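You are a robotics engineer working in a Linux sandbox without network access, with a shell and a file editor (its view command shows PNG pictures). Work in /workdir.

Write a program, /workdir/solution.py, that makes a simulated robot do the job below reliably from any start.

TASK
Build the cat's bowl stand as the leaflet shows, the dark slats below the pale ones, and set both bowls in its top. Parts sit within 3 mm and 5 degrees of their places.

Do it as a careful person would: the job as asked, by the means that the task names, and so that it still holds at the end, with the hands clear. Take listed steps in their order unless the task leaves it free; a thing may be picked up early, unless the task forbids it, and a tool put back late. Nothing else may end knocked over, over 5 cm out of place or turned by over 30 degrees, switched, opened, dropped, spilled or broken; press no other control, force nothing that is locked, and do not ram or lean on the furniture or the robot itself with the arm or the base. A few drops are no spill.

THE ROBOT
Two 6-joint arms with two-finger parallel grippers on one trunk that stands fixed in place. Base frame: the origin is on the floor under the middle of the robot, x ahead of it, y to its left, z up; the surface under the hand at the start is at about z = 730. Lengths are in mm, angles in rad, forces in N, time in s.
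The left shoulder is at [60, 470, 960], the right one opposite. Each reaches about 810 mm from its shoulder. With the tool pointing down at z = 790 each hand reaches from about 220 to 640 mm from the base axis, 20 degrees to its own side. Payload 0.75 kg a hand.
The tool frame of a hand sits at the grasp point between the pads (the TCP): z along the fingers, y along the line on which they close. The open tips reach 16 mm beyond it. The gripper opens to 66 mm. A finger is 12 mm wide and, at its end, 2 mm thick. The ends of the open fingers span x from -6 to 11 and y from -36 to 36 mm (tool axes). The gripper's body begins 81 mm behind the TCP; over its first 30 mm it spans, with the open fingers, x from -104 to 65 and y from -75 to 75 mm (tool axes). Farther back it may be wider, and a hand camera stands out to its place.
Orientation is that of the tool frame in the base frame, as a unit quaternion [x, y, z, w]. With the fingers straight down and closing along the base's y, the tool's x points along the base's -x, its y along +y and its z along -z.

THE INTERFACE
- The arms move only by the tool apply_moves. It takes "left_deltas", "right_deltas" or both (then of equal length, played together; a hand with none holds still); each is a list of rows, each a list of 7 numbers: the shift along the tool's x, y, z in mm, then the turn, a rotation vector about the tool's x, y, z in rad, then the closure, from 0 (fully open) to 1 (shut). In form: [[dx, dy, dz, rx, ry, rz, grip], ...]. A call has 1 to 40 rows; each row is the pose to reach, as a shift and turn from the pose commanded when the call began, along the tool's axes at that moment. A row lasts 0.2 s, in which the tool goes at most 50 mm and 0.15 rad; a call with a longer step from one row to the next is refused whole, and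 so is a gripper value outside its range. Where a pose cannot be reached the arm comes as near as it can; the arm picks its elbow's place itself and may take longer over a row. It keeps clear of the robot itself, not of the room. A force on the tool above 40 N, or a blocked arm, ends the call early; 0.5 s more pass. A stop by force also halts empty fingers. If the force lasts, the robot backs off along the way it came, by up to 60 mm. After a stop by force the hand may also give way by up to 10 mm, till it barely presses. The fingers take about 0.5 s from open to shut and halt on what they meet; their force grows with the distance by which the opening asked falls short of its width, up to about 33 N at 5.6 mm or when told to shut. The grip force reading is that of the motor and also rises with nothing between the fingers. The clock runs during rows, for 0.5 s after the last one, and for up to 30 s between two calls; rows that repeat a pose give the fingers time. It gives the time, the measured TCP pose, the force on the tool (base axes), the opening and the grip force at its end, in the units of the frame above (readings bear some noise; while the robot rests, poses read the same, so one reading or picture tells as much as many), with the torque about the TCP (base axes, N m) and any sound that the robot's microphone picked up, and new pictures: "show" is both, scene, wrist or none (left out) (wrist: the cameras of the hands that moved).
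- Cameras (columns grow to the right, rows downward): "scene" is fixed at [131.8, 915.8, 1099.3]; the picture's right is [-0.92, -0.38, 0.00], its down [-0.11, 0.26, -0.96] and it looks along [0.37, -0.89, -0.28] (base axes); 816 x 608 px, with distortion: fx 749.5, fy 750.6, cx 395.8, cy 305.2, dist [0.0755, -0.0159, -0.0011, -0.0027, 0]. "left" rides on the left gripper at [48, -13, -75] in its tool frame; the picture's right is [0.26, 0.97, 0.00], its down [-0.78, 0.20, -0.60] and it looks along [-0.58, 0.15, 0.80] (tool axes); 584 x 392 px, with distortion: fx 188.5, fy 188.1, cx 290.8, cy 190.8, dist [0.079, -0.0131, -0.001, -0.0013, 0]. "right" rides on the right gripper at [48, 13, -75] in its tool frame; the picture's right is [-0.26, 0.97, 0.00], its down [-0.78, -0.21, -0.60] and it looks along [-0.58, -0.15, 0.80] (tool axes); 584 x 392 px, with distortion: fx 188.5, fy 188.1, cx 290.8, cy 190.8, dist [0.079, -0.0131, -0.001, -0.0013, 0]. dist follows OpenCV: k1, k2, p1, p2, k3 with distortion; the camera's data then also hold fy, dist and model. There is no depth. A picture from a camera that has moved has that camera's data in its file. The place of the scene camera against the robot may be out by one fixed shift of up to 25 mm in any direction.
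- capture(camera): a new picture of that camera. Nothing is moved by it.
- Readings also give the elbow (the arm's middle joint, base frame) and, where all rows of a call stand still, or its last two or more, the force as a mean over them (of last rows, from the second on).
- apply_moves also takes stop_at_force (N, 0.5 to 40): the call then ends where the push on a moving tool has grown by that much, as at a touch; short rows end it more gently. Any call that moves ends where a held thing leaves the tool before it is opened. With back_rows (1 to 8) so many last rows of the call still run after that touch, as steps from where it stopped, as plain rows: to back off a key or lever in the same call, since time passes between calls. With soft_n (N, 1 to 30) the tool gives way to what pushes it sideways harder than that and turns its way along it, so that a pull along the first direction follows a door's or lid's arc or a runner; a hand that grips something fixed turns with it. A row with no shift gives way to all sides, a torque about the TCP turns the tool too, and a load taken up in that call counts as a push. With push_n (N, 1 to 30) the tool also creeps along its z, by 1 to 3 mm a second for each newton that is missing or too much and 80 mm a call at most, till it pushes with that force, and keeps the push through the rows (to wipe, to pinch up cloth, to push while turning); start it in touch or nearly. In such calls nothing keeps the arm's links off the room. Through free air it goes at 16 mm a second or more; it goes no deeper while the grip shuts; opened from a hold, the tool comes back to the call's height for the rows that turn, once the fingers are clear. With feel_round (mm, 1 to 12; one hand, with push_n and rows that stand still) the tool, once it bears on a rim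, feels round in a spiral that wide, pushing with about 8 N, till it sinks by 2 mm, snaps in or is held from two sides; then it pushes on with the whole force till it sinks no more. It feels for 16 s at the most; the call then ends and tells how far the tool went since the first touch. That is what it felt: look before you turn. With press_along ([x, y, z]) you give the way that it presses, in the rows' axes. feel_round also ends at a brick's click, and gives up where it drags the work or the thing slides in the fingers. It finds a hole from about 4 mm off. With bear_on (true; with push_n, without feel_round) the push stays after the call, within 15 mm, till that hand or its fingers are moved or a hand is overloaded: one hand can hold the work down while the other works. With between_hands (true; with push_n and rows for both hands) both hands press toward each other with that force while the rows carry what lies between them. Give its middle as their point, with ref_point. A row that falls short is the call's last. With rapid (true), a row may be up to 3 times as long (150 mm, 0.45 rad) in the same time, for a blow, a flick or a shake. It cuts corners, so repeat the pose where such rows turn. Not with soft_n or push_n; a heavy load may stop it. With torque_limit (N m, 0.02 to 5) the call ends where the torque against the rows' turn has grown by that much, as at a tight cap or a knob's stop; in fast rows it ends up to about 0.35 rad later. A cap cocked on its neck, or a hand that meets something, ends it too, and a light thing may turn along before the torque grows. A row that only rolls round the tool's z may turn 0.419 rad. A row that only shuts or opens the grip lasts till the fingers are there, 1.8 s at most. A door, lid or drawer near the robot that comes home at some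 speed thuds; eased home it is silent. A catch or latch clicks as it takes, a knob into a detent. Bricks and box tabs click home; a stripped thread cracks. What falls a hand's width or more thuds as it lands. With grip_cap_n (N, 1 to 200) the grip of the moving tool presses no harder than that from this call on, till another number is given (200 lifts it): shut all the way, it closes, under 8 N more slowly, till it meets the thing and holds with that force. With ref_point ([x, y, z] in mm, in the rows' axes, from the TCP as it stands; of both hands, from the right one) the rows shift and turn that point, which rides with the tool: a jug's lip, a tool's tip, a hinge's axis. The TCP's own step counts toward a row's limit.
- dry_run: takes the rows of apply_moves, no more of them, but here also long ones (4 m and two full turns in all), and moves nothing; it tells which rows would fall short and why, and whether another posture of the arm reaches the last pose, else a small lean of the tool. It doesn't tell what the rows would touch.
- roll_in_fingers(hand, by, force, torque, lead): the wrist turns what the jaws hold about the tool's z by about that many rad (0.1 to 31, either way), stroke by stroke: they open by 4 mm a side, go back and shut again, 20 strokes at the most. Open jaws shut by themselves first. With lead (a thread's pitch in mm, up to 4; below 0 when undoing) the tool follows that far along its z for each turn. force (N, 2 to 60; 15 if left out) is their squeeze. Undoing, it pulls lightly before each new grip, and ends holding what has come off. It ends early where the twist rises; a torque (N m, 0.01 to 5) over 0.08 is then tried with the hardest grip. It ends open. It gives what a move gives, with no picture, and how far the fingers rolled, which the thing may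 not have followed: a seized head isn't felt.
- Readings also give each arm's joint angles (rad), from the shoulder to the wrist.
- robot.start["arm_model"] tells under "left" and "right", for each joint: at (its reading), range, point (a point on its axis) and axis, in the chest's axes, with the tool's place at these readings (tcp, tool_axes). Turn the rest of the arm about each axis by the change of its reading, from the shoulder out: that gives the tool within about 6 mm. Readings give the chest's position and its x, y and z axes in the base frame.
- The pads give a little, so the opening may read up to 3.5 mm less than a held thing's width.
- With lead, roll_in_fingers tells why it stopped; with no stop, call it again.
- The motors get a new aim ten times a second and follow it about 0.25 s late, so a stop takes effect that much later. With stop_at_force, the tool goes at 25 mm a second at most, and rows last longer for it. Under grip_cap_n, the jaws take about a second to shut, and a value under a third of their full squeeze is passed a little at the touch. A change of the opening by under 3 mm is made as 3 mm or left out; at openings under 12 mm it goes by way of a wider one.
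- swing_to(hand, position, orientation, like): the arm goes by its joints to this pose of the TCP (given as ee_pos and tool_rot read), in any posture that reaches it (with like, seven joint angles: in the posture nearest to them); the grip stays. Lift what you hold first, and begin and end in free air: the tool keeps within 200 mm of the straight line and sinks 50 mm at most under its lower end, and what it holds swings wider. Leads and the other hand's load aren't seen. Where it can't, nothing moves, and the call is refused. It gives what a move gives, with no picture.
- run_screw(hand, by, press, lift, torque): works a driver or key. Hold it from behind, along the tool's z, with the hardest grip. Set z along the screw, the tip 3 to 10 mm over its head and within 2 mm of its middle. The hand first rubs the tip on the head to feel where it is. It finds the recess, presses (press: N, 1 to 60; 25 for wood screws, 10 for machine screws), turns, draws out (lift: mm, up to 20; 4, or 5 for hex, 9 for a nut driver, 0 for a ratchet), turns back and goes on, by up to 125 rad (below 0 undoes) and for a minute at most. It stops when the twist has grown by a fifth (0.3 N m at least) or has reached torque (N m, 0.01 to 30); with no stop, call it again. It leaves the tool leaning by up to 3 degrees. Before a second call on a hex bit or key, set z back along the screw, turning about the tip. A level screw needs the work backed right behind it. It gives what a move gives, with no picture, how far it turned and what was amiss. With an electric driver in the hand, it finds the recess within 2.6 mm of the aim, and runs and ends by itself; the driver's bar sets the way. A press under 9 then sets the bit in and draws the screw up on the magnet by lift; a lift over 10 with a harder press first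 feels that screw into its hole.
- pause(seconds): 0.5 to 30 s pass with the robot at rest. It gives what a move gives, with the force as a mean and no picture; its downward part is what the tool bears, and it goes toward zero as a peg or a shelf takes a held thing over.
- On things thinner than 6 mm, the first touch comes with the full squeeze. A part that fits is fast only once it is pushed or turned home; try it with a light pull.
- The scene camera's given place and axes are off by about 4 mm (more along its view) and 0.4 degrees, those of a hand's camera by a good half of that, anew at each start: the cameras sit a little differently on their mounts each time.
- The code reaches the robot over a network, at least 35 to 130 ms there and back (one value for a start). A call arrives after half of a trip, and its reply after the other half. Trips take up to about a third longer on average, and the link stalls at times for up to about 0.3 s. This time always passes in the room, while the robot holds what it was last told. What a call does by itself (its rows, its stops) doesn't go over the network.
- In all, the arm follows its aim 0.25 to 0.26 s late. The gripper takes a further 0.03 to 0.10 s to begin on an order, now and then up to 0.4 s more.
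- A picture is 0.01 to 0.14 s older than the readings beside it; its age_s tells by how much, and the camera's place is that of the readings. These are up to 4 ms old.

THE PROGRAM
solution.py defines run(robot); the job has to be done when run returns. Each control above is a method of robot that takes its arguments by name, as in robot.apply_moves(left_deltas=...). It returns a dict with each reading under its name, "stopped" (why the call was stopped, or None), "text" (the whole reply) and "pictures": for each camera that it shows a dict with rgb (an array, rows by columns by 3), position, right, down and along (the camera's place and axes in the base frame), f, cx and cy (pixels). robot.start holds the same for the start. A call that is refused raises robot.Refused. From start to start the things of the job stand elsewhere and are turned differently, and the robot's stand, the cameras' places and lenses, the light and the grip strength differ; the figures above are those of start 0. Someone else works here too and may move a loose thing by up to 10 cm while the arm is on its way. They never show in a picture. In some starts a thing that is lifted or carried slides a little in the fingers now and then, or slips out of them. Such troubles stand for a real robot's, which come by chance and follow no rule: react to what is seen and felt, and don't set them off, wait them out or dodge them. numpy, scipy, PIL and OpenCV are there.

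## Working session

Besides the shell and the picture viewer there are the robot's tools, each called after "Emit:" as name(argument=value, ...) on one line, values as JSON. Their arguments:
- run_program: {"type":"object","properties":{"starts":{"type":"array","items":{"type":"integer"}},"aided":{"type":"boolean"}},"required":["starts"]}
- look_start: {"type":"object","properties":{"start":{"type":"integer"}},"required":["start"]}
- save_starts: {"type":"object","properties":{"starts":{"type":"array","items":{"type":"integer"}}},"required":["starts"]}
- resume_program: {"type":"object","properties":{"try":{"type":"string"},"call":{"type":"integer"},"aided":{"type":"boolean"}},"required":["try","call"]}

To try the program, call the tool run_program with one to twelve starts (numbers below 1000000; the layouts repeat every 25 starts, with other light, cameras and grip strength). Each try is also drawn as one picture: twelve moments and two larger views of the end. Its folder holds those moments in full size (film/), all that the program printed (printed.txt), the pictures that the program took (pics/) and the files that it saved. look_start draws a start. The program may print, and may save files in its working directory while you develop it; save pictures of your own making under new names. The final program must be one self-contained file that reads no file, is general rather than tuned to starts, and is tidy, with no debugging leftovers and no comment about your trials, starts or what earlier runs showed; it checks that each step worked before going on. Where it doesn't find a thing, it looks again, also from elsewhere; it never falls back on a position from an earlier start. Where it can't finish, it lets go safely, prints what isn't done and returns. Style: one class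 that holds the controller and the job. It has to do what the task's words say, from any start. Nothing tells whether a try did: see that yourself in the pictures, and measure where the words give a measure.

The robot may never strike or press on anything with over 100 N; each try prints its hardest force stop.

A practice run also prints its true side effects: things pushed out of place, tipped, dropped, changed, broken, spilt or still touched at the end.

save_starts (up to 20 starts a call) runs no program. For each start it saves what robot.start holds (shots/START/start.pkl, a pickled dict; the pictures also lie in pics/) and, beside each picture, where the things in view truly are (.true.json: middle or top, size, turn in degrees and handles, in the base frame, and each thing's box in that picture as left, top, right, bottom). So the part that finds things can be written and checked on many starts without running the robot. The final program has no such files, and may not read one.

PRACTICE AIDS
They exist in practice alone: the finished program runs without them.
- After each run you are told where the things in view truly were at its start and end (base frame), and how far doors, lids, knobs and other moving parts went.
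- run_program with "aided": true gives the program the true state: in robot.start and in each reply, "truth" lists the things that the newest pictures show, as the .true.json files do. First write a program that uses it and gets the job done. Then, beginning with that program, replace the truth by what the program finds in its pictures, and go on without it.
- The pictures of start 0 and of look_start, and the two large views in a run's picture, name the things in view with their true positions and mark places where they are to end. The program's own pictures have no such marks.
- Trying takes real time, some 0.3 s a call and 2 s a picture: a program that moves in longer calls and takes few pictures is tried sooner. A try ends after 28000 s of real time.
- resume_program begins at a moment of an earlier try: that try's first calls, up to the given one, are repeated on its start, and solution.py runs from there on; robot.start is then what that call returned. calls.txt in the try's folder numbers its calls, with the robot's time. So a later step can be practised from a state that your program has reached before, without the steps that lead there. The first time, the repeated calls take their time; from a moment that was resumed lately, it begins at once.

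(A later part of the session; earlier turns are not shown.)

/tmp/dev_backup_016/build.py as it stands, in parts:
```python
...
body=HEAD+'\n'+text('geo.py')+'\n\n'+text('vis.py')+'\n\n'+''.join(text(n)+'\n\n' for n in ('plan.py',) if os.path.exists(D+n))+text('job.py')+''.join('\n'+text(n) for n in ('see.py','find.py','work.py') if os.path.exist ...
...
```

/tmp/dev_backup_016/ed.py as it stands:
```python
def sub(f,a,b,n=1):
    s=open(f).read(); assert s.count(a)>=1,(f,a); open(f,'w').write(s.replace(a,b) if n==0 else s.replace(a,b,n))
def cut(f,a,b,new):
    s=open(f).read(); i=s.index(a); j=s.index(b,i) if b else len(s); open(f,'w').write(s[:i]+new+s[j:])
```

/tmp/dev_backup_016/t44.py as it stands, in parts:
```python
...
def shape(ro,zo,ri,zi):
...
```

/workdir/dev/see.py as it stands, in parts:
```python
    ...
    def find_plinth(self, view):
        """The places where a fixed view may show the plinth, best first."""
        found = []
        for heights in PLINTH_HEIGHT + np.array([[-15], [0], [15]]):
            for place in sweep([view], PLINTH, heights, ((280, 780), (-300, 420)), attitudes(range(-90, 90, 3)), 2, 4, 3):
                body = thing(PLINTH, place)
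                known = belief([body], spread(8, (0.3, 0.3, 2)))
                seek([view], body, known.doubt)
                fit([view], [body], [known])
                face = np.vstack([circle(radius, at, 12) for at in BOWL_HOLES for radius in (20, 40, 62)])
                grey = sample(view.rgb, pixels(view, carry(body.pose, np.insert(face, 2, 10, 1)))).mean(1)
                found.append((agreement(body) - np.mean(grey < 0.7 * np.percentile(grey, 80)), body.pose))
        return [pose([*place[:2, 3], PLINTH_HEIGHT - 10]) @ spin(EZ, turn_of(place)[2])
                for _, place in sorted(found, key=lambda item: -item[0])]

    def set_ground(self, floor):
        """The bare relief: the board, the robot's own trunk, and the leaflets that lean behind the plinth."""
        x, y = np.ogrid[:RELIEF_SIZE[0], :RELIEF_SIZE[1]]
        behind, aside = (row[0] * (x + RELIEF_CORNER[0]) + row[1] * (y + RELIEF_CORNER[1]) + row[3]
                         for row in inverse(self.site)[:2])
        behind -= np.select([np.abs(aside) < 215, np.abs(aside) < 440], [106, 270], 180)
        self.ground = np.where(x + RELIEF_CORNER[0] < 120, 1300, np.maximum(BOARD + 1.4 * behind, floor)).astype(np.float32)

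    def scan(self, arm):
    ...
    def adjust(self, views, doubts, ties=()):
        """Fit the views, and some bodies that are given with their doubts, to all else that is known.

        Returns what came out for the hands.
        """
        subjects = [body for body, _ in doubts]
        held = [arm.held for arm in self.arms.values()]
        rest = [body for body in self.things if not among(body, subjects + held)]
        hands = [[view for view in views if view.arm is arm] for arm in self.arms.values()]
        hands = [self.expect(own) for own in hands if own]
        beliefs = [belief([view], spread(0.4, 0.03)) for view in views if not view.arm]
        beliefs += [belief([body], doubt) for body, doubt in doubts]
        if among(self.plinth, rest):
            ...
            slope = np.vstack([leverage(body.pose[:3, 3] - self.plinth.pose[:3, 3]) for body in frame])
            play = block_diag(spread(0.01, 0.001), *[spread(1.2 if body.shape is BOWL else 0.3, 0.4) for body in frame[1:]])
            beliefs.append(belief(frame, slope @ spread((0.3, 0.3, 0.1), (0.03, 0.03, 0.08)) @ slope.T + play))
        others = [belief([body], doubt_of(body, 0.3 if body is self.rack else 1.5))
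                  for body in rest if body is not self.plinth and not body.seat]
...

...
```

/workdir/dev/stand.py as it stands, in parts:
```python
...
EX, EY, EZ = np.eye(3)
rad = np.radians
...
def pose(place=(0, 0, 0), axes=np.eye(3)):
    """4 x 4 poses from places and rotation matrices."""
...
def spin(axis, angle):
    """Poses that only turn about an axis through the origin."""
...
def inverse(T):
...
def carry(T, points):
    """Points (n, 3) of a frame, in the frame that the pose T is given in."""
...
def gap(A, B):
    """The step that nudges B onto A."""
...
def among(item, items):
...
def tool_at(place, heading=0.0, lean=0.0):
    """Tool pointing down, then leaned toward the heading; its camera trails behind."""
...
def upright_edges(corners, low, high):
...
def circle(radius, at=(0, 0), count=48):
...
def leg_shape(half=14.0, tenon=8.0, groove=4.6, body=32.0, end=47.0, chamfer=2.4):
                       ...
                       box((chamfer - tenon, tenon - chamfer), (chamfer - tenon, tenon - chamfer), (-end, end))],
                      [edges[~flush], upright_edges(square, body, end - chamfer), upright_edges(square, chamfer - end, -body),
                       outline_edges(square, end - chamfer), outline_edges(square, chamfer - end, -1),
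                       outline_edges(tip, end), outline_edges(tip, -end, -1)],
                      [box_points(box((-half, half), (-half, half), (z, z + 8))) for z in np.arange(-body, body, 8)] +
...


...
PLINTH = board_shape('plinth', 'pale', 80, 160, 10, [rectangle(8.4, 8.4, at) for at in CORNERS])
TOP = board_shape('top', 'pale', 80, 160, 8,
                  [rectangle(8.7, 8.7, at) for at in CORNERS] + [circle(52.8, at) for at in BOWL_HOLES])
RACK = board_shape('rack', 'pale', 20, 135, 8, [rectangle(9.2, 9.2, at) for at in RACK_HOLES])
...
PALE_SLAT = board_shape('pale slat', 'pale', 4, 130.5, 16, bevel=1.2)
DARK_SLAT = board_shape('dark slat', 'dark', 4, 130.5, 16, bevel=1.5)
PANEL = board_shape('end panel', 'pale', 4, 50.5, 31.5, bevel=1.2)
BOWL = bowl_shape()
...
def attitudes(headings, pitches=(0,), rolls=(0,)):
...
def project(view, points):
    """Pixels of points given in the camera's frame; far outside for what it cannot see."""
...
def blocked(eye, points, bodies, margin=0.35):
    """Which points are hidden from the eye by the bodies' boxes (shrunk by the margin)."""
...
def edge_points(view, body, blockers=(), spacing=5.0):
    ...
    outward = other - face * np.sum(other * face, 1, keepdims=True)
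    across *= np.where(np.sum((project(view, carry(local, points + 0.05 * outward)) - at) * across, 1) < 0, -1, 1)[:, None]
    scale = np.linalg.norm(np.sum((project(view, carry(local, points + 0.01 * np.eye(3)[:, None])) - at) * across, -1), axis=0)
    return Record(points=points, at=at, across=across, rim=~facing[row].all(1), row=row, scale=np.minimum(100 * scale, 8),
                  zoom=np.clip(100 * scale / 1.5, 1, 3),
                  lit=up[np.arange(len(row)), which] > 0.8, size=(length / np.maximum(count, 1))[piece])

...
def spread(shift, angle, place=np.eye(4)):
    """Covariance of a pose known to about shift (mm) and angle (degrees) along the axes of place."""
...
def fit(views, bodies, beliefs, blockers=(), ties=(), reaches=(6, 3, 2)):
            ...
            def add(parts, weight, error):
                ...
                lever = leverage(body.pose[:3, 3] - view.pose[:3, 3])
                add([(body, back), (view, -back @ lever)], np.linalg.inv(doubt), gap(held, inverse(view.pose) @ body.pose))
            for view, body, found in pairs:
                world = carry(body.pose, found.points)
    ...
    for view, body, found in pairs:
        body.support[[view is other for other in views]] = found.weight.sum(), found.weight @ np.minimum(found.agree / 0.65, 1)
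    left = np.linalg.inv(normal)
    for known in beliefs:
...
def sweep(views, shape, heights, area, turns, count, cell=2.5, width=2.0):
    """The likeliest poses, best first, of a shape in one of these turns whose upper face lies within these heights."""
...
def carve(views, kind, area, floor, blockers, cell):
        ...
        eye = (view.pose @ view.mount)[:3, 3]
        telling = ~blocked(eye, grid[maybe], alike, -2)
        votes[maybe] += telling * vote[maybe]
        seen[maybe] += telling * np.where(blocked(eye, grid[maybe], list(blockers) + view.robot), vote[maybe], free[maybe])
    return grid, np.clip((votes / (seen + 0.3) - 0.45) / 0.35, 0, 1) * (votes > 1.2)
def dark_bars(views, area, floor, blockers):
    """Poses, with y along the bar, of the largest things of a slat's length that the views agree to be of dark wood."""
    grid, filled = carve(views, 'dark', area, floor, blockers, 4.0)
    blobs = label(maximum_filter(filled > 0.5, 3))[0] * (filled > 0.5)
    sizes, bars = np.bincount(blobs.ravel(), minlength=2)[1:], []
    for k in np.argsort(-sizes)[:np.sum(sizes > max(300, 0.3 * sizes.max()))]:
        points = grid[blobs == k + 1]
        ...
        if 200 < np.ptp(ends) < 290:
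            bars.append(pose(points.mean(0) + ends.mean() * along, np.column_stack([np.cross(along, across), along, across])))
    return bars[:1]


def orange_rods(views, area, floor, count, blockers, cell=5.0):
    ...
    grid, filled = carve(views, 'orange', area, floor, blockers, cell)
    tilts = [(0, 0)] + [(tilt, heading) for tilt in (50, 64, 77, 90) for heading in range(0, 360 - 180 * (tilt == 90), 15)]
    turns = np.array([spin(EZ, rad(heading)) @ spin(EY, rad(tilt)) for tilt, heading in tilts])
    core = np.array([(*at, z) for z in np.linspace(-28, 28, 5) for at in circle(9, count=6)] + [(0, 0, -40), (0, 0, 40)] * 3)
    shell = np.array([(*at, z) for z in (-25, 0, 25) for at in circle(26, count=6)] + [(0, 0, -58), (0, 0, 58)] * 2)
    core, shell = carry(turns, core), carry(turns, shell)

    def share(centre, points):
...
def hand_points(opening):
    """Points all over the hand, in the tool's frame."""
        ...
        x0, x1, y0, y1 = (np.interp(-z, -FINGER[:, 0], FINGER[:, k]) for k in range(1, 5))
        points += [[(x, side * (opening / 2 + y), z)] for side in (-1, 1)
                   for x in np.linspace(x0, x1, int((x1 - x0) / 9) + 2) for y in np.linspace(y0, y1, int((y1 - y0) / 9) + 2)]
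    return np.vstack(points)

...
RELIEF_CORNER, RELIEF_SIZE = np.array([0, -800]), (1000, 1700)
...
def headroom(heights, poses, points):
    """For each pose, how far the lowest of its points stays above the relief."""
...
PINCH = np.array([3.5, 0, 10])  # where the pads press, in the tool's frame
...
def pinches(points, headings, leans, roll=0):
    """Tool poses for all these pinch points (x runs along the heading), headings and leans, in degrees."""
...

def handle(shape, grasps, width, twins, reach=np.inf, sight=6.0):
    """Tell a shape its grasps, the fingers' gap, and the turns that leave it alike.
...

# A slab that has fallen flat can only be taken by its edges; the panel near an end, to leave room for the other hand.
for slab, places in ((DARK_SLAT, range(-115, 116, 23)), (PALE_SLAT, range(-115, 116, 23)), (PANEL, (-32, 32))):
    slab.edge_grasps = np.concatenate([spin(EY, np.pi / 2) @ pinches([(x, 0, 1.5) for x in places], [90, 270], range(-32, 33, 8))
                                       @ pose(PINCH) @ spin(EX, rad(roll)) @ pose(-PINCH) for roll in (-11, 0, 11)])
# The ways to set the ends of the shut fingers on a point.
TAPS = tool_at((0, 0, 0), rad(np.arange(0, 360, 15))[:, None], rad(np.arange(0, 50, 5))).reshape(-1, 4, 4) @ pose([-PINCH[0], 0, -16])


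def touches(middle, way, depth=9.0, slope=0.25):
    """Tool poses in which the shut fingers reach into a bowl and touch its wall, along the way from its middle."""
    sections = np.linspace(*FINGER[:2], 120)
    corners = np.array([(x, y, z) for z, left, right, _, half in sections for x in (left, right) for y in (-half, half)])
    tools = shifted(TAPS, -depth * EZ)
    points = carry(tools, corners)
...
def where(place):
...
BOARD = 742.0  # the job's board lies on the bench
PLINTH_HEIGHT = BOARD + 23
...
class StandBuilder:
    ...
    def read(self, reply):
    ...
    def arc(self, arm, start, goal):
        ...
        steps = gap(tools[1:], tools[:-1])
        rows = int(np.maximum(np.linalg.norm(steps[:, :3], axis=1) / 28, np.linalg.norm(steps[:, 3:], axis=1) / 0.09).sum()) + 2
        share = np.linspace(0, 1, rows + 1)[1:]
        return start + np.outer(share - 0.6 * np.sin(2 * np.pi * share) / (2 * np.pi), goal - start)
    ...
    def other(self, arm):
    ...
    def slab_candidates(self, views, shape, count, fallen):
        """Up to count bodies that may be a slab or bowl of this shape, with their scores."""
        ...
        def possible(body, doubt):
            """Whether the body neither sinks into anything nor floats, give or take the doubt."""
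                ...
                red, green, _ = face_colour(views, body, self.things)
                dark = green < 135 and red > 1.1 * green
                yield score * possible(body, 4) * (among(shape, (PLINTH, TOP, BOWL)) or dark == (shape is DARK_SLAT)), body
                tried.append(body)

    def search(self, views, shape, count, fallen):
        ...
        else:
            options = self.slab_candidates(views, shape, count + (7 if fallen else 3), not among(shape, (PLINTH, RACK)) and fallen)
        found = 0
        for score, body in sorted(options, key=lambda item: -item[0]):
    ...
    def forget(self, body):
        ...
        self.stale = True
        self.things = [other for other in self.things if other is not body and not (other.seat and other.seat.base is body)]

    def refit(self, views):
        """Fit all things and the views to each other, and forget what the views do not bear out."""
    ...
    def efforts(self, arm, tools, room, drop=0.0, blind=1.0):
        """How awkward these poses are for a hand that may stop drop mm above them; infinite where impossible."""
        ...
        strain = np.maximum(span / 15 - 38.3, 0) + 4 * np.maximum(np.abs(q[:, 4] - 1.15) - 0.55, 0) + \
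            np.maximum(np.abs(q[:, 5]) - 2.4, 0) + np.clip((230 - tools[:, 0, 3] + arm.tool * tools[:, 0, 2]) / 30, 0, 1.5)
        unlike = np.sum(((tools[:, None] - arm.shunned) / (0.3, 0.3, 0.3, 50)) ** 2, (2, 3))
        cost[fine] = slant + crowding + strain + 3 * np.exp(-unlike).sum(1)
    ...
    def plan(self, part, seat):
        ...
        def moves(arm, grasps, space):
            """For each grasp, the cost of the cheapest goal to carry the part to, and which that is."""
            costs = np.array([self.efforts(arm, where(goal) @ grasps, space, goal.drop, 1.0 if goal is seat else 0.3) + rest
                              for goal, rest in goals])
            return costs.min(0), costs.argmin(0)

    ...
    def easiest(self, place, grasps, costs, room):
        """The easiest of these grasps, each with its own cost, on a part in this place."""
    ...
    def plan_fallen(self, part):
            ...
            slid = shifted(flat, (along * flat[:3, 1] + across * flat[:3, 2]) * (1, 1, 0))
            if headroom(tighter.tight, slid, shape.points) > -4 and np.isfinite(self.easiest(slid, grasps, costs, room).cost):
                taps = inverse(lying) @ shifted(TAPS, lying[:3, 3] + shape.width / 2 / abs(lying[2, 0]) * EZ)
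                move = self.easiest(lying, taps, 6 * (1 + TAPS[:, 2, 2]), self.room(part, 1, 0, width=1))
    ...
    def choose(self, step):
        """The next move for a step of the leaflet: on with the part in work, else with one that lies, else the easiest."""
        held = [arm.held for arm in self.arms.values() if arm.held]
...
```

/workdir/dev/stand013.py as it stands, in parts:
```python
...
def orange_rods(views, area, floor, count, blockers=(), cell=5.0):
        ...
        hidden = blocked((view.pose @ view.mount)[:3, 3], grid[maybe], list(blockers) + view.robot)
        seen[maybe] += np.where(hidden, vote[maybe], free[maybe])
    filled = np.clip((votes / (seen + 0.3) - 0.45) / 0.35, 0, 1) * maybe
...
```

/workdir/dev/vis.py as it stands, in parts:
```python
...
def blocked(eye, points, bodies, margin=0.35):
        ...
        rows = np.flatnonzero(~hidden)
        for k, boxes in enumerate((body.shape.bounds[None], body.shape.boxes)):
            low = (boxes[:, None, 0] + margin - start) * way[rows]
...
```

```bash
cd /workdir/dev && cp stand.py /tmp/stand_before_wrap.py && python - <<'E'
from ed import *
sub('vis.py',"""                      [edges[~flush], upright_edges(square, body, end - chamfer), upright_edges(square, chamfer - end, -body),
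""","""                      [edges[~flush],
                       upright_edges(square, body, end - chamfer), upright_edges(square, chamfer - end, -body),
""")
sub('vis.py',"""    across *= np.where(np.sum((project(view, carry(local, points + 0.05 * outward)) - at) * across, 1) < 0, -1, 1)[:, None]
    scale = np.linalg.norm(np.sum((project(view, carry(local, points + 0.01 * np.eye(3)[:, None])) - at) * across, -1), axis=0)
    return Record(points=points, at=at, across=across, rim=~facing[row].all(1), row=row, scale=np.minimum(100 * scale, 8),
                  zoom=np.clip(100 * scale / 1.5, 1, 3),
""","""    across[np.sum((project(view, carry(local, points + 0.05 * outward)) - at) * across, 1) < 0] *= -1
    nudged = project(view, carry(local, points + 0.01 * np.eye(3)[:, None]))
    scale = 100 * np.linalg.norm(np.sum((nudged - at) * across, -1), axis=0)
    return Record(points=points, at=at, across=across, rim=~facing[row].all(1), row=row,
                  scale=np.minimum(scale, 8), zoom=np.clip(scale / 1.5, 1, 3),
""")
sub('vis.py',"""                add([(body, back), (view, -back @ lever)], np.linalg.inv(doubt), gap(held, inverse(view.pose) @ body.pose))
""","""                error = gap(held, inverse(view.pose) @ body.pose)
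                add([(body, back), (view, -back @ lever)], np.linalg.inv(doubt), error)
""")
sub('vis.py',"""        body.support[[view is other for other in views]] = found.weight.sum(), found.weight @ np.minimum(found.agree / 0.65, 1)
""","""        agreed = found.weight @ np.minimum(found.agree / 0.65, 1)
        body.support[[view is other for other in views]] = found.weight.sum(), agreed
""")
sub('vis.py',"""        telling = ~blocked(eye, grid[maybe], alike, -2)
""","""        telling, hidden = ~blocked(eye, grid[maybe], alike, -2), blocked(eye, grid[maybe], blockers + view.robot)
""")
sub('vis.py',"np.where(blocked(eye, grid[maybe], list(blockers) + view.robot), vote[maybe], free[maybe])","np.where(hidden, vote[maybe], free[maybe])")
sub('vis.py',"""            bars.append(pose(points.mean(0) + ends.mean() * along, np.column_stack([np.cross(along, across), along, across])))
    return bars[:1]
""","""            axes = np.column_stack([np.cross(along, across), along, across])
            return [pose(points.mean(0) + ends.mean() * along, axes)]
    return []
""")
sub('vis.py',"    sizes, bars = np.bincount(blobs.ravel(), minlength=2)[1:], []\n","    sizes = np.bincount(blobs.ravel(), minlength=2)[1:]\n")
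sub('vis.py','"""Poses, with y along the bar, of the largest things of a slat\'s length that the views agree to be of dark wood."""','"""The pose, if any, of the largest thing of a slat\'s length that the views agree to be of dark wood."""')
sub('vis.py',"""    tilts = [(0, 0)] + [(tilt, heading) for tilt in (50, 64, 77, 90) for heading in range(0, 360 - 180 * (tilt == 90), 15)]
""","""    tilts = [(0, 0), *product((50, 64, 77), range(0, 360, 15)), *product([90], range(0, 180, 15))]
""")
sub('vis.py',"""    core = np.array([(*at, z) for z in np.linspace(-28, 28, 5) for at in circle(9, count=6)] + [(0, 0, -40), (0, 0, 40)] * 3)
    shell = np.array([(*at, z) for z in (-25, 0, 25) for at in circle(26, count=6)] + [(0, 0, -58), (0, 0, 58)] * 2)
    core, shell = carry(turns, core), carry(turns, shell)
""","""    core = [(*at, z) for z in range(-28, 29, 14) for at in circle(9, count=6)] + [(0, 0, -40), (0, 0, 40)] * 3
    shell = [(*at, z) for z in (-25, 0, 25) for at in circle(26, count=6)] + [(0, 0, -58), (0, 0, 58)] * 2
    core, shell = carry(turns, np.array(core)), carry(turns, np.array(shell))
""")
sub('vis.py',"""        points += [[(x, side * (opening / 2 + y), z)] for side in (-1, 1)
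                   for x in np.linspace(x0, x1, int((x1 - x0) / 9) + 2) for y in np.linspace(y0, y1, int((y1 - y0) / 9) + 2)]
""","""        xs, ys = (np.linspace(low, high, int((high - low) / 9) + 2) for low, high in ((x0, x1), (y0, y1)))
        points += [[(x, side * (opening / 2 + y), z)] for side, x, y in product((-1, 1), xs, ys)]
""")
sub('plan.py',"""    slab.edge_grasps = np.concatenate([spin(EY, np.pi / 2) @ pinches([(x, 0, 1.5) for x in places], [90, 270], range(-32, 33, 8))
                                       @ pose(PINCH) @ spin(EX, rad(roll)) @ pose(-PINCH) for roll in (-11, 0, 11)])
""","""    level = spin(EY, np.pi / 2) @ pinches([(x, 0, 1.5) for x in places], [90, 270], range(-32, 33, 8))
    slab.edge_grasps = np.concatenate([level @ pose(PINCH) @ spin(EX, roll) @ pose(-PINCH) for roll in rad([-11, 0, 11])])
""")
cut('plan.py',"# A slab that has fallen flat","def touches",'''# A slab that has fallen flat can only be taken by its edges; the panel near an end, to leave room for the other hand.
DARK_SLAT.edge_grasps = PALE_SLAT.edge_grasps = edge_pinches(range(-115, 116, 23))
PANEL.edge_grasps = edge_pinches((-32, 32))
# The ways to set the ends of the shut fingers on a point.
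TAPS = tool_at((0, 0, 0), rad(np.arange(0, 360, 15))[:, None], rad(np.arange(0, 50, 5))).reshape(-1, 4, 4) @ \\
    pose([-PINCH[0], 0, -16])


''')
sub('plan.py',"def handle(shape",'''def edge_pinches(places):
    """Tool poses that pinch a slab edge to edge, at these places along it."""
    level = spin(EY, np.pi / 2) @ pinches([(x, 0, 1.5) for x in places], [90, 270], range(-32, 33, 8))
    return np.concatenate([level @ pose(PINCH) @ spin(EX, roll) @ pose(-PINCH) for roll in rad([-11, 0, 11])])


def handle(shape''')
sub('plan.py',"""    corners = np.array([(x, y, z) for z, left, right, _, half in sections for x in (left, right) for y in (-half, half)])
""","""    corners = np.array([(x, y, z) for z, x0, x1, _, half in sections for x, y in product((x0, x1), (-half, half))])
""")
sub('job.py',"""        rows = int(np.maximum(np.linalg.norm(steps[:, :3], axis=1) / 28, np.linalg.norm(steps[:, 3:], axis=1) / 0.09).sum()) + 2
""","""        rows = int((np.linalg.norm(steps.reshape(-1, 2, 3), axis=2) / (28, 0.09)).max(1).sum()) + 2
""")
sub('see.py',"""        found = []
        for heights in PLINTH_HEIGHT + np.array([[-15], [0], [15]]):
            for place in sweep([view], PLINTH, heights, ((280, 780), (-300, 420)), attitudes(range(-90, 90, 3)), 2, 4, 3):
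""","""        found, bench = [], ((280, 780), (-300, 420))
        for heights in PLINTH_HEIGHT + np.array([[-15], [0], [15]]):
            for place in sweep([view], PLINTH, heights, bench, attitudes(range(-90, 90, 3)), 2, 4, 3):
""")
sub('see.py',"""        self.ground = np.where(x + RELIEF_CORNER[0] < 120, 1300, np.maximum(BOARD + 1.4 * behind, floor)).astype(np.float32)
""","""        self.ground = np.maximum(BOARD + 1.4 * behind, floor).astype(np.float32)
        self.ground[:120 - RELIEF_CORNER[0]] = 1300
""")
sub('see.py',"""            play = block_diag(spread(0.01, 0.001), *[spread(1.2 if body.shape is BOWL else 0.3, 0.4) for body in frame[1:]])
""","""            play = block_diag(spread(0.01, 0.001),
                              *[spread(1.2 if body.shape is BOWL else 0.3, 0.4) for body in frame[1:]])
""")
sub('find.py',"""                dark = green < 135 and red > 1.1 * green
                yield score * possible(body, 4) * (among(shape, (PLINTH, TOP, BOWL)) or dark == (shape is DARK_SLAT)), body
""","""                dark = green < 135 and red > 1.1 * green
                right_wood = among(shape, (PLINTH, TOP, BOWL)) or dark == (shape is DARK_SLAT)
                yield score * possible(body, 4) * right_wood, body
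""")
sub('find.py',"""            options = self.slab_candidates(views, shape, count + (7 if fallen else 3), not among(shape, (PLINTH, RACK)) and fallen)
""","""            fallen = None if among(shape, (PLINTH, RACK)) else fallen
            options = self.slab_candidates(views, shape, count + (7 if fallen else 3), fallen)
""")
sub('find.py',"""        self.things = [other for other in self.things if other is not body and not (other.seat and other.seat.base is body)]
""","""        self.things = [other for other in self.things
                       if other is not body and not (other.seat and other.seat.base is body)]
""")
sub('work.py',"""            np.maximum(np.abs(q[:, 5]) - 2.4, 0) + np.clip((230 - tools[:, 0, 3] + arm.tool * tools[:, 0, 2]) / 30, 0, 1.5)
""","""            np.maximum(np.abs(q[:, 5]) - 2.4, 0) + \\
            np.clip((230 - tools[:, 0, 3] + arm.tool * tools[:, 0, 2]) / 30, 0, 1.5)
""")
sub('work.py',"""            costs = np.array([self.efforts(arm, where(goal) @ grasps, space, goal.drop, 1.0 if goal is seat else 0.3) + rest
                              for goal, rest in goals])
""","""            costs = np.array([self.efforts(arm, where(goal) @ grasps, space, goal.drop, 1.0 if goal is seat else 0.3)
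                              + rest for goal, rest in goals])
""")
sub('work.py',"""            if headroom(tighter.tight, slid, shape.points) > -4 and np.isfinite(self.easiest(slid, grasps, costs, room).cost):
""","""            free = headroom(tighter.tight, slid, shape.points) > -4
            if free and np.isfinite(self.easiest(slid, grasps, costs, room).cost):
""")
sub('work.py',"The next move for a step of the leaflet: on with the part in work, else with one that lies, else the easiest.","The next move for a step: on with the part in work, else with one that lies, else the easiest.")
E
python build.py; awk 'length>120{print FILENAME":"FNR":"$0}' geo.py vis.py plan.py job.py see.py find.py work.py
python - <<'E'
import ast,re,collections
src=open('/workdir/dev/stand.py').read(); t=ast.parse(src)
words=collections.Counter(re.findall(r'[A-Za-z_]\w*',re.sub(r'""".*?"""|#.*','',src,flags=0)))
defs=set()
for n in ast.walk(t):
    if isinstance(n,(ast.FunctionDef,ast.ClassDef)): defs.add(n.name)
    if isinstance(n,ast.Name) and isinstance(n.ctx,ast.Store): defs.add(n.id)
    if isinstance(n,ast.Attribute) and isinstance(n.ctx,ast.Store): defs.add(n.attr)
    if isinstance(n,ast.keyword) and n.arg: defs.add(n.arg)
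    if isinstance(n,ast.alias): defs.add(n.asname or n.name)
    if isinstance(n,ast.arg): defs.add(n.arg)
print('once:',[d for d in defs if words[d]<2])
for f in ast.walk(t):
    if isinstance(f,ast.FunctionDef):
        st={n.id for n in ast.walk(f) if isinstance(n,ast.Name) and isinstance(n.ctx,ast.Store)}|{a.arg for a in f.args.args}
        ld={n.id for n in ast.walk(f) if isinstance(n,ast.Name) and isinstance(n.ctx,ast.Load)}
        u=st-ld-{'_','self'}
        if u: print(f.name,u)
import importlib.util,numpy as np,sys
def load(p,n):
    s=importlib.util.spec_from_file_location(n,p); m=importlib.util.module_from_spec(s); s.loader.exec_module(m); return m
a,b=load('/tmp/stand_before_wrap.py','a'),load('/workdir/dev/stand.py','b')
print(np.allclose(a.hand_points(20),b.hand_points(20)),np.allclose(a.PANEL.edge_grasps,b.PANEL.edge_grasps),np.allclose(a.DARK_SLAT.edge_grasps,b.PALE_SLAT.edge_grasps),np.allclose(a.TAPS,b.TAPS),np.allclose(a.touches(np.zeros(3),a.EX),b.touches(np.zeros(3),a.EX)))
E
export OMP_NUM_THREADS=1 OPENBLAS_NUM_THREADS=1; python t40.py 016_start35 017_start55 & python t52.py 017_start55 292; wait
```

```text
once: ['minlength', '__init__', 'build', 'orientation', 'StandBuilder', 'output_type', 'L2gradient', 'indexing', 'like', 'full_matrices', 'default']
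blocked {'k'}
True True True True True
#291 FOUND dark slat[471, -82, 751]:0.83 MISSING []
13s
dark slat [ 475. -175.  756.] t0: right [ -0. -70.   1.] h0/l5 cost 7.9 open 21 goal rack 0.8s
dark slat [471. -82. 751.] t65: right [ 2. 69. -0.] h0/l8 cost 3.2 open 42 edges 3.8s
start35 23s rack:87,32 top:93,14 leg:80,80,80,79,18 dark:86,77,0 pale:79,77,31 end :80,78,41 bowl:89,87,23 [] min 0.00
start55 26s rack:85,23 top:85,13 leg:84,80,78,72,14 dark:88,80,0 pale:92,85,37 end :76,72,0 bowl:89,88,31 [] min 0.66
```

```bash
cd /workdir/dev && python - <<'E'
from ed import *
sub('vis.py',"for k, boxes in enumerate((body.shape.bounds[None], body.shape.boxes)):","for boxes in (body.shape.bounds[None], body.shape.boxes):")
E
python build.py dev build drop.py && rm -rf /tmp/dev_backup_018 && cp -r /workdir/dev /tmp/dev_backup_018 && rm -rf ../runs/013_* ../runs/014_* ../runs/012_* && python -c "import ast;ast.parse(open('/workdir/solution.py').read())"
```

```text
(no output)
```

Emit:
run_program(starts=[53,55,60,68,76,81,87,94], aided=true)

```text
start 53: the program ran to its end; ended at 1666 s after 767 calls; force stops 0; side effects: none; picture: runs/018_start53/film.png
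truly, at the start (base frame, mm): grooved leg middle [342.0, 157.0, 789.0], turned 169.0 degrees; grooved leg middle [389.0, 239.0, 789.0], turned -46.0 degrees; grooved leg middle [450.0, 212.0, 789.0], turned 5.0 degrees; grooved leg middle [553.0, -316.0, 789.0], turned 91.0 degrees; dark side slat middle [515.0, -138.0, 758.0], turned 0.0 degrees; dark side slat middle [515.0, -206.0, 758.0], turned 0.0 degrees; pale side slat middle [515.0, -172.0, 758.0], turned 0.0 degrees; pale side slat middle [366.0, -131.0, 758.0], turned 90.0 degrees; end panel middle [435.0, 480.0, 774.0], turned 0.0 degrees; end panel middle [575.0, 480.0, 774.0], turned 0.0 degrees; stand top middle [520.0, 360.0, 768.0], turned 0.0 degrees; cat bowl middle [428.0, -395.0, 762.0], turned 69.0 degrees; cat bowl middle [674.0, -305.0, 763.0], turned -124.0 degrees; stand plinth middle [560.0, 62.0, 753.0], turned -90.0 degrees; bowl stand job board middle [595.0, 62.0, 745.0], turned -90.0 degrees; bowl stand leaflet middle [766.0, 62.0, 875.0], turned -90.0 degrees
truly, at the end (base frame, mm): grooved leg middle [625.0, -77.0, 797.0], turned 90.0 degrees; grooved leg middle [503.0, 202.0, 797.0], turned -90.0 degrees; grooved leg middle [623.0, 203.0, 797.0], turned -179.0 degrees; grooved leg middle [505.0, -78.0, 797.0], turned 0.0 degrees; dark side slat middle [624.0, 63.0, 781.0], turned -90.0 degrees; dark side slat middle [465.0, 9.0, 746.0], turned 92.0 degrees; pale side slat middle [515.0, -172.0, 758.0], turned 0.0 degrees; pale side slat middle [366.0, -131.0, 758.0], turned 90.0 degrees; end panel middle [435.0, 480.0, 774.0], turned 0.0 degrees; end panel middle [575.0, 480.0, 774.0], turned 0.0 degrees; stand top middle [520.0, 360.0, 768.0], turned 0.0 degrees; cat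 bowl middle [428.0, -396.0, 762.0], turned 69.0 degrees; cat bowl middle [674.0, -305.0, 763.0], turned -124.0 degrees; scrap tray middle [612.0, -450.0, 741.0], turned -90.0 degrees
Stopped because no dark slat is found within reach
Not done: near dark slat, far pale slat, near pale slat, right end panel, left end panel, top, right bowl, left bowl

start 55: the program ran to its end; ended at 1333 s after 724 calls; force stops 0; side effects: none; picture: runs/018_start55/film.png
truly, at the start (base frame, mm): grooved leg middle [366.0, 251.0, 773.0], turned -2.0 degrees; grooved leg middle [311.0, 28.0, 789.0], turned -168.0 degrees; grooved leg middle [320.0, 234.0, 789.0], turned -1.0 degrees; grooved leg middle [395.0, -72.0, 789.0], turned 178.0 degrees; dark side slat middle [465.0, -138.0, 758.0], turned 0.0 degrees; dark side slat middle [465.0, -206.0, 758.0], turned 0.0 degrees; pale side slat middle [465.0, -172.0, 758.0], turned 0.0 degrees; pale side slat middle [287.0, -176.0, 758.0], turned -88.0 degrees; end panel middle [385.0, 480.0, 774.0], turned 0.0 degrees; end panel middle [525.0, 480.0, 774.0], turned 0.0 degrees; stand top middle [470.0, 360.0, 768.0], turned 0.0 degrees; cat bowl middle [387.0, -359.0, 763.0], turned 91.0 degrees; cat bowl middle [540.0, -323.0, 763.0], turned -90.0 degrees; stand plinth middle [510.0, 62.0, 753.0], turned -90.0 degrees; bowl stand job board middle [545.0, 62.0, 745.0], turned -90.0 degrees
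truly, at the end (base frame, mm): grooved leg middle [569.0, -78.0, 797.0], turned 90.0 degrees; grooved leg middle [570.0, 202.0, 797.0], turned 180.0 degrees; grooved leg middle [450.0, 202.0, 797.0], turned -90.0 degrees; grooved leg middle [449.0, -78.0, 797.0], turned 0.0 degrees; dark side slat middle [450.0, 62.0, 781.0], turned 90.0 degrees; pale side slat middle [450.0, 62.0, 812.0], turned 90.0 degrees; end panel middle [510.0, -78.0, 797.0], turned 180.0 degrees; stand top middle [510.0, 62.0, 837.0], turned 90.0 degrees; cat bowl middle [509.0, 128.0, 828.0], turned -103.0 degrees; cat bowl middle [509.0, -4.0, 828.0], turned -121.0 degrees; scrap tray middle [562.0, -450.0, 741.0], turned -90.0 degrees; clogged filter middle [645.0, -450.0, 747.0], turned -90.0 degrees; stand plinth middle [510.0, 62.0, 753.0], turned -90.0 degrees
The stand is built and both bowls are in it.

start 60: the program ran to its end; ended at 1363 s after 773 calls; force stops 0; side effects: none; picture: runs/018_start60/film.png
truly, at the start (base frame, mm): grooved leg middle [356.0, 247.0, 789.0], turned -112.0 degrees; grooved leg middle [447.0, 244.0, 789.0], turned 104.0 degrees; grooved leg middle [353.0, -97.0, 789.0], turned 128.0 degrees; grooved leg middle [483.0, 200.0, 779.0], turned 21.0 degrees; dark side slat middle [515.0, -138.0, 758.0], turned 0.0 degrees; dark side slat middle [515.0, -206.0, 758.0], turned 0.0 degrees; pale side slat middle [565.0, -174.0, 758.0], turned -177.0 degrees; pale side slat middle [515.0, -240.0, 758.0], turned 0.0 degrees; end panel middle [435.0, 480.0, 774.0], turned 0.0 degrees; end panel middle [575.0, 480.0, 774.0], turned 0.0 degrees; stand top middle [520.0, 360.0, 768.0], turned 0.0 degrees; cat bowl middle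 [440.0, -323.0, 763.0], turned -90.0 degrees; cat bowl middle [590.0, -323.0, 763.0], turned -90.0 degrees; stand plinth middle [560.0, 62.0, 753.0], turned -90.0 degrees; bowl stand job board middle [595.0, 62.0, 745.0], turned -90.0 degrees
truly, at the end (base frame, mm): grooved leg middle [501.0, 202.0, 797.0], turned -90.0 degrees; grooved leg middle [500.0, -78.0, 797.0], turned 0.0 degrees; grooved leg middle [621.0, 202.0, 797.0], turned 180.0 degrees; grooved leg middle [620.0, -78.0, 797.0], turned 90.0 degrees; dark side slat middle [500.0, 62.0, 781.0], turned 90.0 degrees; pale side slat middle [500.0, 62.0, 812.0], turned 90.0 degrees; end panel middle [561.0, 202.0, 797.0], turned 0.0 degrees; stand top middle [560.0, 62.0, 837.0], turned -90.0 degrees; cat bowl middle [560.0, 128.0, 828.0], turned 156.0 degrees; cat bowl middle [560.0, -4.0, 828.0], turned -105.0 degrees; scrap tray middle [612.0, -450.0, 741.0], turned -90.0 degrees
The stand is built and both bowls are in it.

start 68: the program ran to its end; ended at 1799 s after 874 calls; force stops 0; side effects: none; picture: runs/018_start68/film.png
truly, at the start (base frame, mm): grooved leg middle [364.0, 1.0, 789.0], turned -115.0 degrees; grooved leg middle [363.0, 158.0, 789.0], turned -149.0 degrees; grooved leg middle [352.0, 65.0, 789.0], turned 30.0 degrees; grooved leg middle [453.0, 19.0, 789.0], turned -89.0 degrees; dark side slat middle [515.0, -138.0, 758.0], turned 0.0 degrees; dark side slat middle [515.0, -206.0, 758.0], turned 0.0 degrees; pale side slat middle [536.0, -239.0, 758.0], turned 0.0 degrees; pale side slat middle [357.0, -270.0, 758.0], turned 87.0 degrees; end panel middle [435.0, 480.0, 774.0], turned 0.0 degrees; end panel middle [575.0, 480.0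, 774.0], turned 0.0 degrees; stand top middle [520.0, 360.0, 768.0], turned 0.0 degrees; cat bowl middle [440.0, -323.0, 763.0], turned -90.0 degrees; cat bowl middle [590.0, -323.0, 763.0], turned -90.0 degrees; stand plinth middle [560.0, 62.0, 753.0], turned -90.0 degrees; bowl stand job board middle [595.0, 62.0, 745.0], turned -90.0 degrees
truly, at the end (base frame, mm): grooved leg middle [620.0, -79.0, 797.0], turned 90.0 degrees; grooved leg middle [498.0, 202.0, 797.0], turned -90.0 degrees; grooved leg middle [618.0, 201.0, 798.0], turned -180.0 degrees; grooved leg middle [500.0, -78.0, 797.0], turned 1.0 degrees; dark side slat middle [619.0, 62.0, 781.0], turned 90.0 degrees; dark side slat middle [499.0, 62.0, 781.0], turned 90.0 degrees; pale side slat middle [499.0, 62.0, 812.0], turned 90.0 degrees; pale side slat middle [619.0, 61.0, 812.0], turned 91.0 degrees; end panel middle [561.0, -78.0, 797.0], turned 179.0 degrees; end panel middle [558.0, 202.0, 797.0], turned -1.0 degrees; stand top middle [542.0, 243.0, 826.0], turned -43.0 degrees; cat bowl middle [440.0, -323.0, 763.0], turned -90.0 degrees; cat bowl middle [590.0, -323.0, 763.0], turned -90.0 degrees; scrap tray middle [612.0, -450.0, 741.0], turned -90.0 degrees
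Stopped because no leg is found within reach
Not done: near left leg, left end panel, top, right bowl, left bowl

start 76: the program ran to its end; ended at 1613 s after 786 calls; force stops 0; side effects: none; picture: runs/018_start76/film.png
truly, at the start (base frame, mm): grooved leg middle [468.0, -42.0, 774.0], turned -62.0 degrees; grooved leg middle [366.0, -79.0, 789.0], turned 100.0 degrees; grooved leg middle [334.0, 20.0, 756.0], turned -113.0 degrees; grooved leg middle [359.0, -22.0, 789.0], turned 49.0 degrees; dark side slat middle [515.0, -138.0, 758.0], turned 0.0 degrees; dark side slat middle [515.0, -206.0, 758.0], turned 0.0 degrees; pale side slat middle [515.0, -172.0, 758.0], turned 0.0 degrees; pale side slat middle [515.0, -240.0, 758.0], turned 0.0 degrees; end panel middle [435.0, 480.0, 774.0], turned 0.0 degrees; end panel middle [575.0, 480.0, 774.0], turned 0.0 degrees; stand top middle [520.0, 360.0, 768.0], turned 0.0 degrees; cat bowl middle [407.0, -382.0, 763.0], turned -74.0 degrees; cat bowl middle [609.0, -319.0, 763.0], turned 89.0 degrees; stand plinth middle [560.0, 62.0, 753.0], turned -90.0 degrees; bowl stand job board middle [595.0, 62.0, 745.0], turned -90.0 degrees
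truly, at the end (base frame, mm): grooved leg middle [620.0, 204.0, 797.0], turned -178.0 degrees; grooved leg middle [500.0, 202.0, 797.0], turned -88.0 degrees; grooved leg middle [625.0, -76.0, 797.0], turned -179.0 degrees; grooved leg middle [505.0, -78.0, 797.0], turned 2.0 degrees; dark side slat middle [622.0, 64.0, 781.0], turned 91.0 degrees; dark side slat middle [502.0, 62.0, 781.0], turned 91.0 degrees; pale side slat middle [622.0, 64.0, 812.0], turned 91.0 degrees; pale side slat middle [502.0, 62.0, 812.0], turned 91.0 degrees; end panel middle [565.0, -77.0, 797.0], turned -179.0 degrees; end panel middle [564.0, 248.0, 758.0], turned 2.0 degrees; stand top middle [520.0, 360.0, 768.0], turned 0.0 degrees; cat bowl middle [407.0, -382.0, 763.0], turned -74.0 degrees; cat bowl middle [609.0, -319.0, 763.0], turned 89.0 degrees; scrap tray middle [612.0, -450.0, 741.0], turned -90.0 degrees; clogged filter middle [695.0, -450.0, 747.0], turned -90.0 degrees
Stopped because no end panel is found within reach
Not done: left end panel, top, right bowl, left bowl

start 81: the program ran to its end; ended at 1328 s after 635 calls; force stops 0; side effects: none; picture: runs/018_start81/film.png
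truly, at the start (base frame, mm): grooved leg middle [350.0, 176.0, 789.0], turned -160.0 degrees; grooved leg middle [449.0, 133.0, 789.0], turned 17.0 degrees; grooved leg middle [348.0, 100.0, 789.0], turned -180.0 degrees; grooved leg middle [441.0, -93.0, 789.0], turned 135.0 degrees; dark side slat middle [515.0, -138.0, 758.0], turned 0.0 degrees; dark side slat middle [515.0, -206.0, 758.0], turned 0.0 degrees; pale side slat middle [515.0, -172.0, 758.0], turned 0.0 degrees; pale side slat middle [515.0, -240.0, 758.0], turned 0.0 degrees; end panel middle [435.0, 480.0, 774.0], turned 0.0 degrees; end panel middle [575.0, 480.0, 774.0], turned 0.0 degrees; stand top middle [520.0, 360.0, 768.0], turned 0.0 degrees; cat bowl middle [440.0, -323.0, 763.0], turned -90.0 degrees; cat bowl middle [590.0, -323.0, 763.0], turned -90.0 degrees; stand plinth middle [560.0, 62.0, 753.0], turned -90.0 degrees; bowl stand job board middle [595.0, 62.0, 745.0], turned -90.0 degrees
truly, at the end (base frame, mm): grooved leg middle [501.0, 202.0, 797.0], turned -91.0 degrees; grooved leg middle [621.0, 201.0, 797.0], turned 180.0 degrees; grooved leg middle [619.0, -79.0, 797.0], turned 89.0 degrees; grooved leg middle [499.0, -78.0, 797.0], turned 0.0 degrees; dark side slat middle [620.0, 61.0, 781.0], turned 90.0 degrees; dark side slat middle [455.0, 112.0, 746.0], turned 89.0 degrees; pale side slat middle [515.0, -172.0, 758.0], turned 0.0 degrees; pale side slat middle [515.0, -240.0, 758.0], turned 0.0 degrees; end panel middle [435.0, 480.0, 774.0], turned 0.0 degrees; end panel middle [575.0, 480.0, 774.0], turned 0.0 degrees; stand top middle [520.0, 360.0, 768.0], turned 0.0 degrees; cat bowl middle [440.0, -323.0, 763.0], turned -90.0 degrees; cat bowl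 middle [590.0, -323.0, 763.0], turned -90.0 degrees; scrap tray middle [612.0, -450.0, 741.0], turned -90.0 degrees
Stopped because no dark slat is found within reach
Not done: near dark slat, far pale slat, near pale slat, right end panel, left end panel, top, right bowl, left bowl

start 87: the program ran to its end; ended at 1663 s after 913 calls; force stops 0; side effects: none; picture: runs/018_start87/film.png
truly, at the start (base frame, mm): grooved leg middle [395.0, 217.0, 789.0], turned 95.0 degrees; grooved leg middle [436.0, -96.0, 789.0], turned 59.0 degrees; grooved leg middle [473.0, -8.0, 777.0], turned 0.0 degrees; grooved leg middle [445.0, 223.0, 789.0], turned -103.0 degrees; dark side slat middle [515.0, -138.0, 758.0], turned 0.0 degrees; dark side slat middle [515.0, -206.0, 758.0], turned 0.0 degrees; pale side slat middle [358.0, -25.0, 758.0], turned 86.0 degrees; pale side slat middle [515.0, -240.0, 758.0], turned 0.0 degrees; end panel middle [435.0, 480.0, 774.0], turned 0.0 degrees; end panel middle [575.0, 480.0, 774.0], turned 0.0 degrees; stand top middle [520.0, 360.0, 768.0], turned 0.0 degrees; cat bowl middle [409.0, -346.0, 763.0], turned -22.0 degrees; cat bowl middle [590.0, -323.0, 763.0], turned -90.0 degrees; stand plinth middle [560.0, 62.0, 753.0], turned -90.0 degrees
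truly, at the end (base frame, mm): grooved leg middle [620.0, 201.0, 797.0], turned 180.0 degrees; grooved leg middle [499.0, -78.0, 797.0], turned 0.0 degrees; grooved leg middle [619.0, -78.0, 797.0], turned 180.0 degrees; grooved leg middle [500.0, 202.0, 797.0], turned -90.0 degrees; dark side slat middle [499.0, 61.0, 781.0], turned 90.0 degrees; pale side slat middle [500.0, 62.0, 812.0], turned 90.0 degrees; end panel middle [560.0, 202.0, 797.0], turned 180.0 degrees; stand top middle [560.0, 62.0, 837.0], turned 90.0 degrees; cat bowl middle [560.0, 128.0, 828.0], turned -98.0 degrees; cat bowl middle [560.0, -4.0, 828.0], turned -104.0 degrees; scrap tray middle [612.0, -450.0, 741.0], turned -90.0 degrees; clogged filter middle [695.0, -450.0, 747.0], turned -90.0 degrees
The stand is built and both bowls are in it.

start 94: the program ran to its end; ended at 1800 s after 968 calls; force stops 0; side effects: none; picture: runs/018_start94/film.png
truly, at the start (base frame, mm): grooved leg middle [357.0, 132.0, 789.0], turned -61.0 degrees; grooved leg middle [418.0, 236.0, 789.0], turned 49.0 degrees; grooved leg middle [352.0, 71.0, 789.0], turned 13.0 degrees; grooved leg middle [342.0, -132.0, 756.0], turned 161.0 degrees; dark side slat middle [515.0, -139.0, 758.0], turned 0.0 degrees; dark side slat middle [515.0, -206.0, 758.0], turned 0.0 degrees; pale side slat middle [515.0, -172.0, 758.0], turned 0.0 degrees; pale side slat middle [515.0, -240.0, 758.0], turned 0.0 degrees; end panel middle [435.0, 480.0, 774.0], turned 0.0 degrees; end panel middle [575.0, 480.0, 774.0], turned 0.0 degrees; stand top middle [520.0, 360.0, 768.0], turned 0.0 degrees; cat bowl middle [440.0, -323.0, 763.0], turned -90.0 degrees; cat bowl middle [590.0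, -323.0, 763.0], turned -90.0 degrees; stand plinth middle [560.0, 62.0, 753.0], turned -90.0 degrees; bowl stand job board middle [595.0, 62.0, 745.0], turned -90.0 degrees
truly, at the end (base frame, mm): grooved leg middle [500.0, -78.0, 797.0], turned 0.0 degrees; grooved leg middle [620.0, 202.0, 797.0], turned -180.0 degrees; grooved leg middle [620.0, -78.0, 797.0], turned 90.0 degrees; grooved leg middle [500.0, 202.0, 797.0], turned 0.0 degrees; dark side slat middle [500.0, 63.0, 781.0], turned 90.0 degrees; pale side slat middle [500.0, 62.0, 812.0], turned 90.0 degrees; end panel middle [560.0, 202.0, 797.0], turned 0.0 degrees; stand top middle [560.0, 62.0, 837.0], turned 90.0 degrees; cat bowl middle [560.0, 128.0, 828.0], turned -58.0 degrees; cat bowl middle [561.0, -4.0, 828.0], turned -149.0 degrees; scrap tray middle [612.0, -450.0, 741.0], turned -90.0 degrees
The stand is built and both bowls are in it.
```

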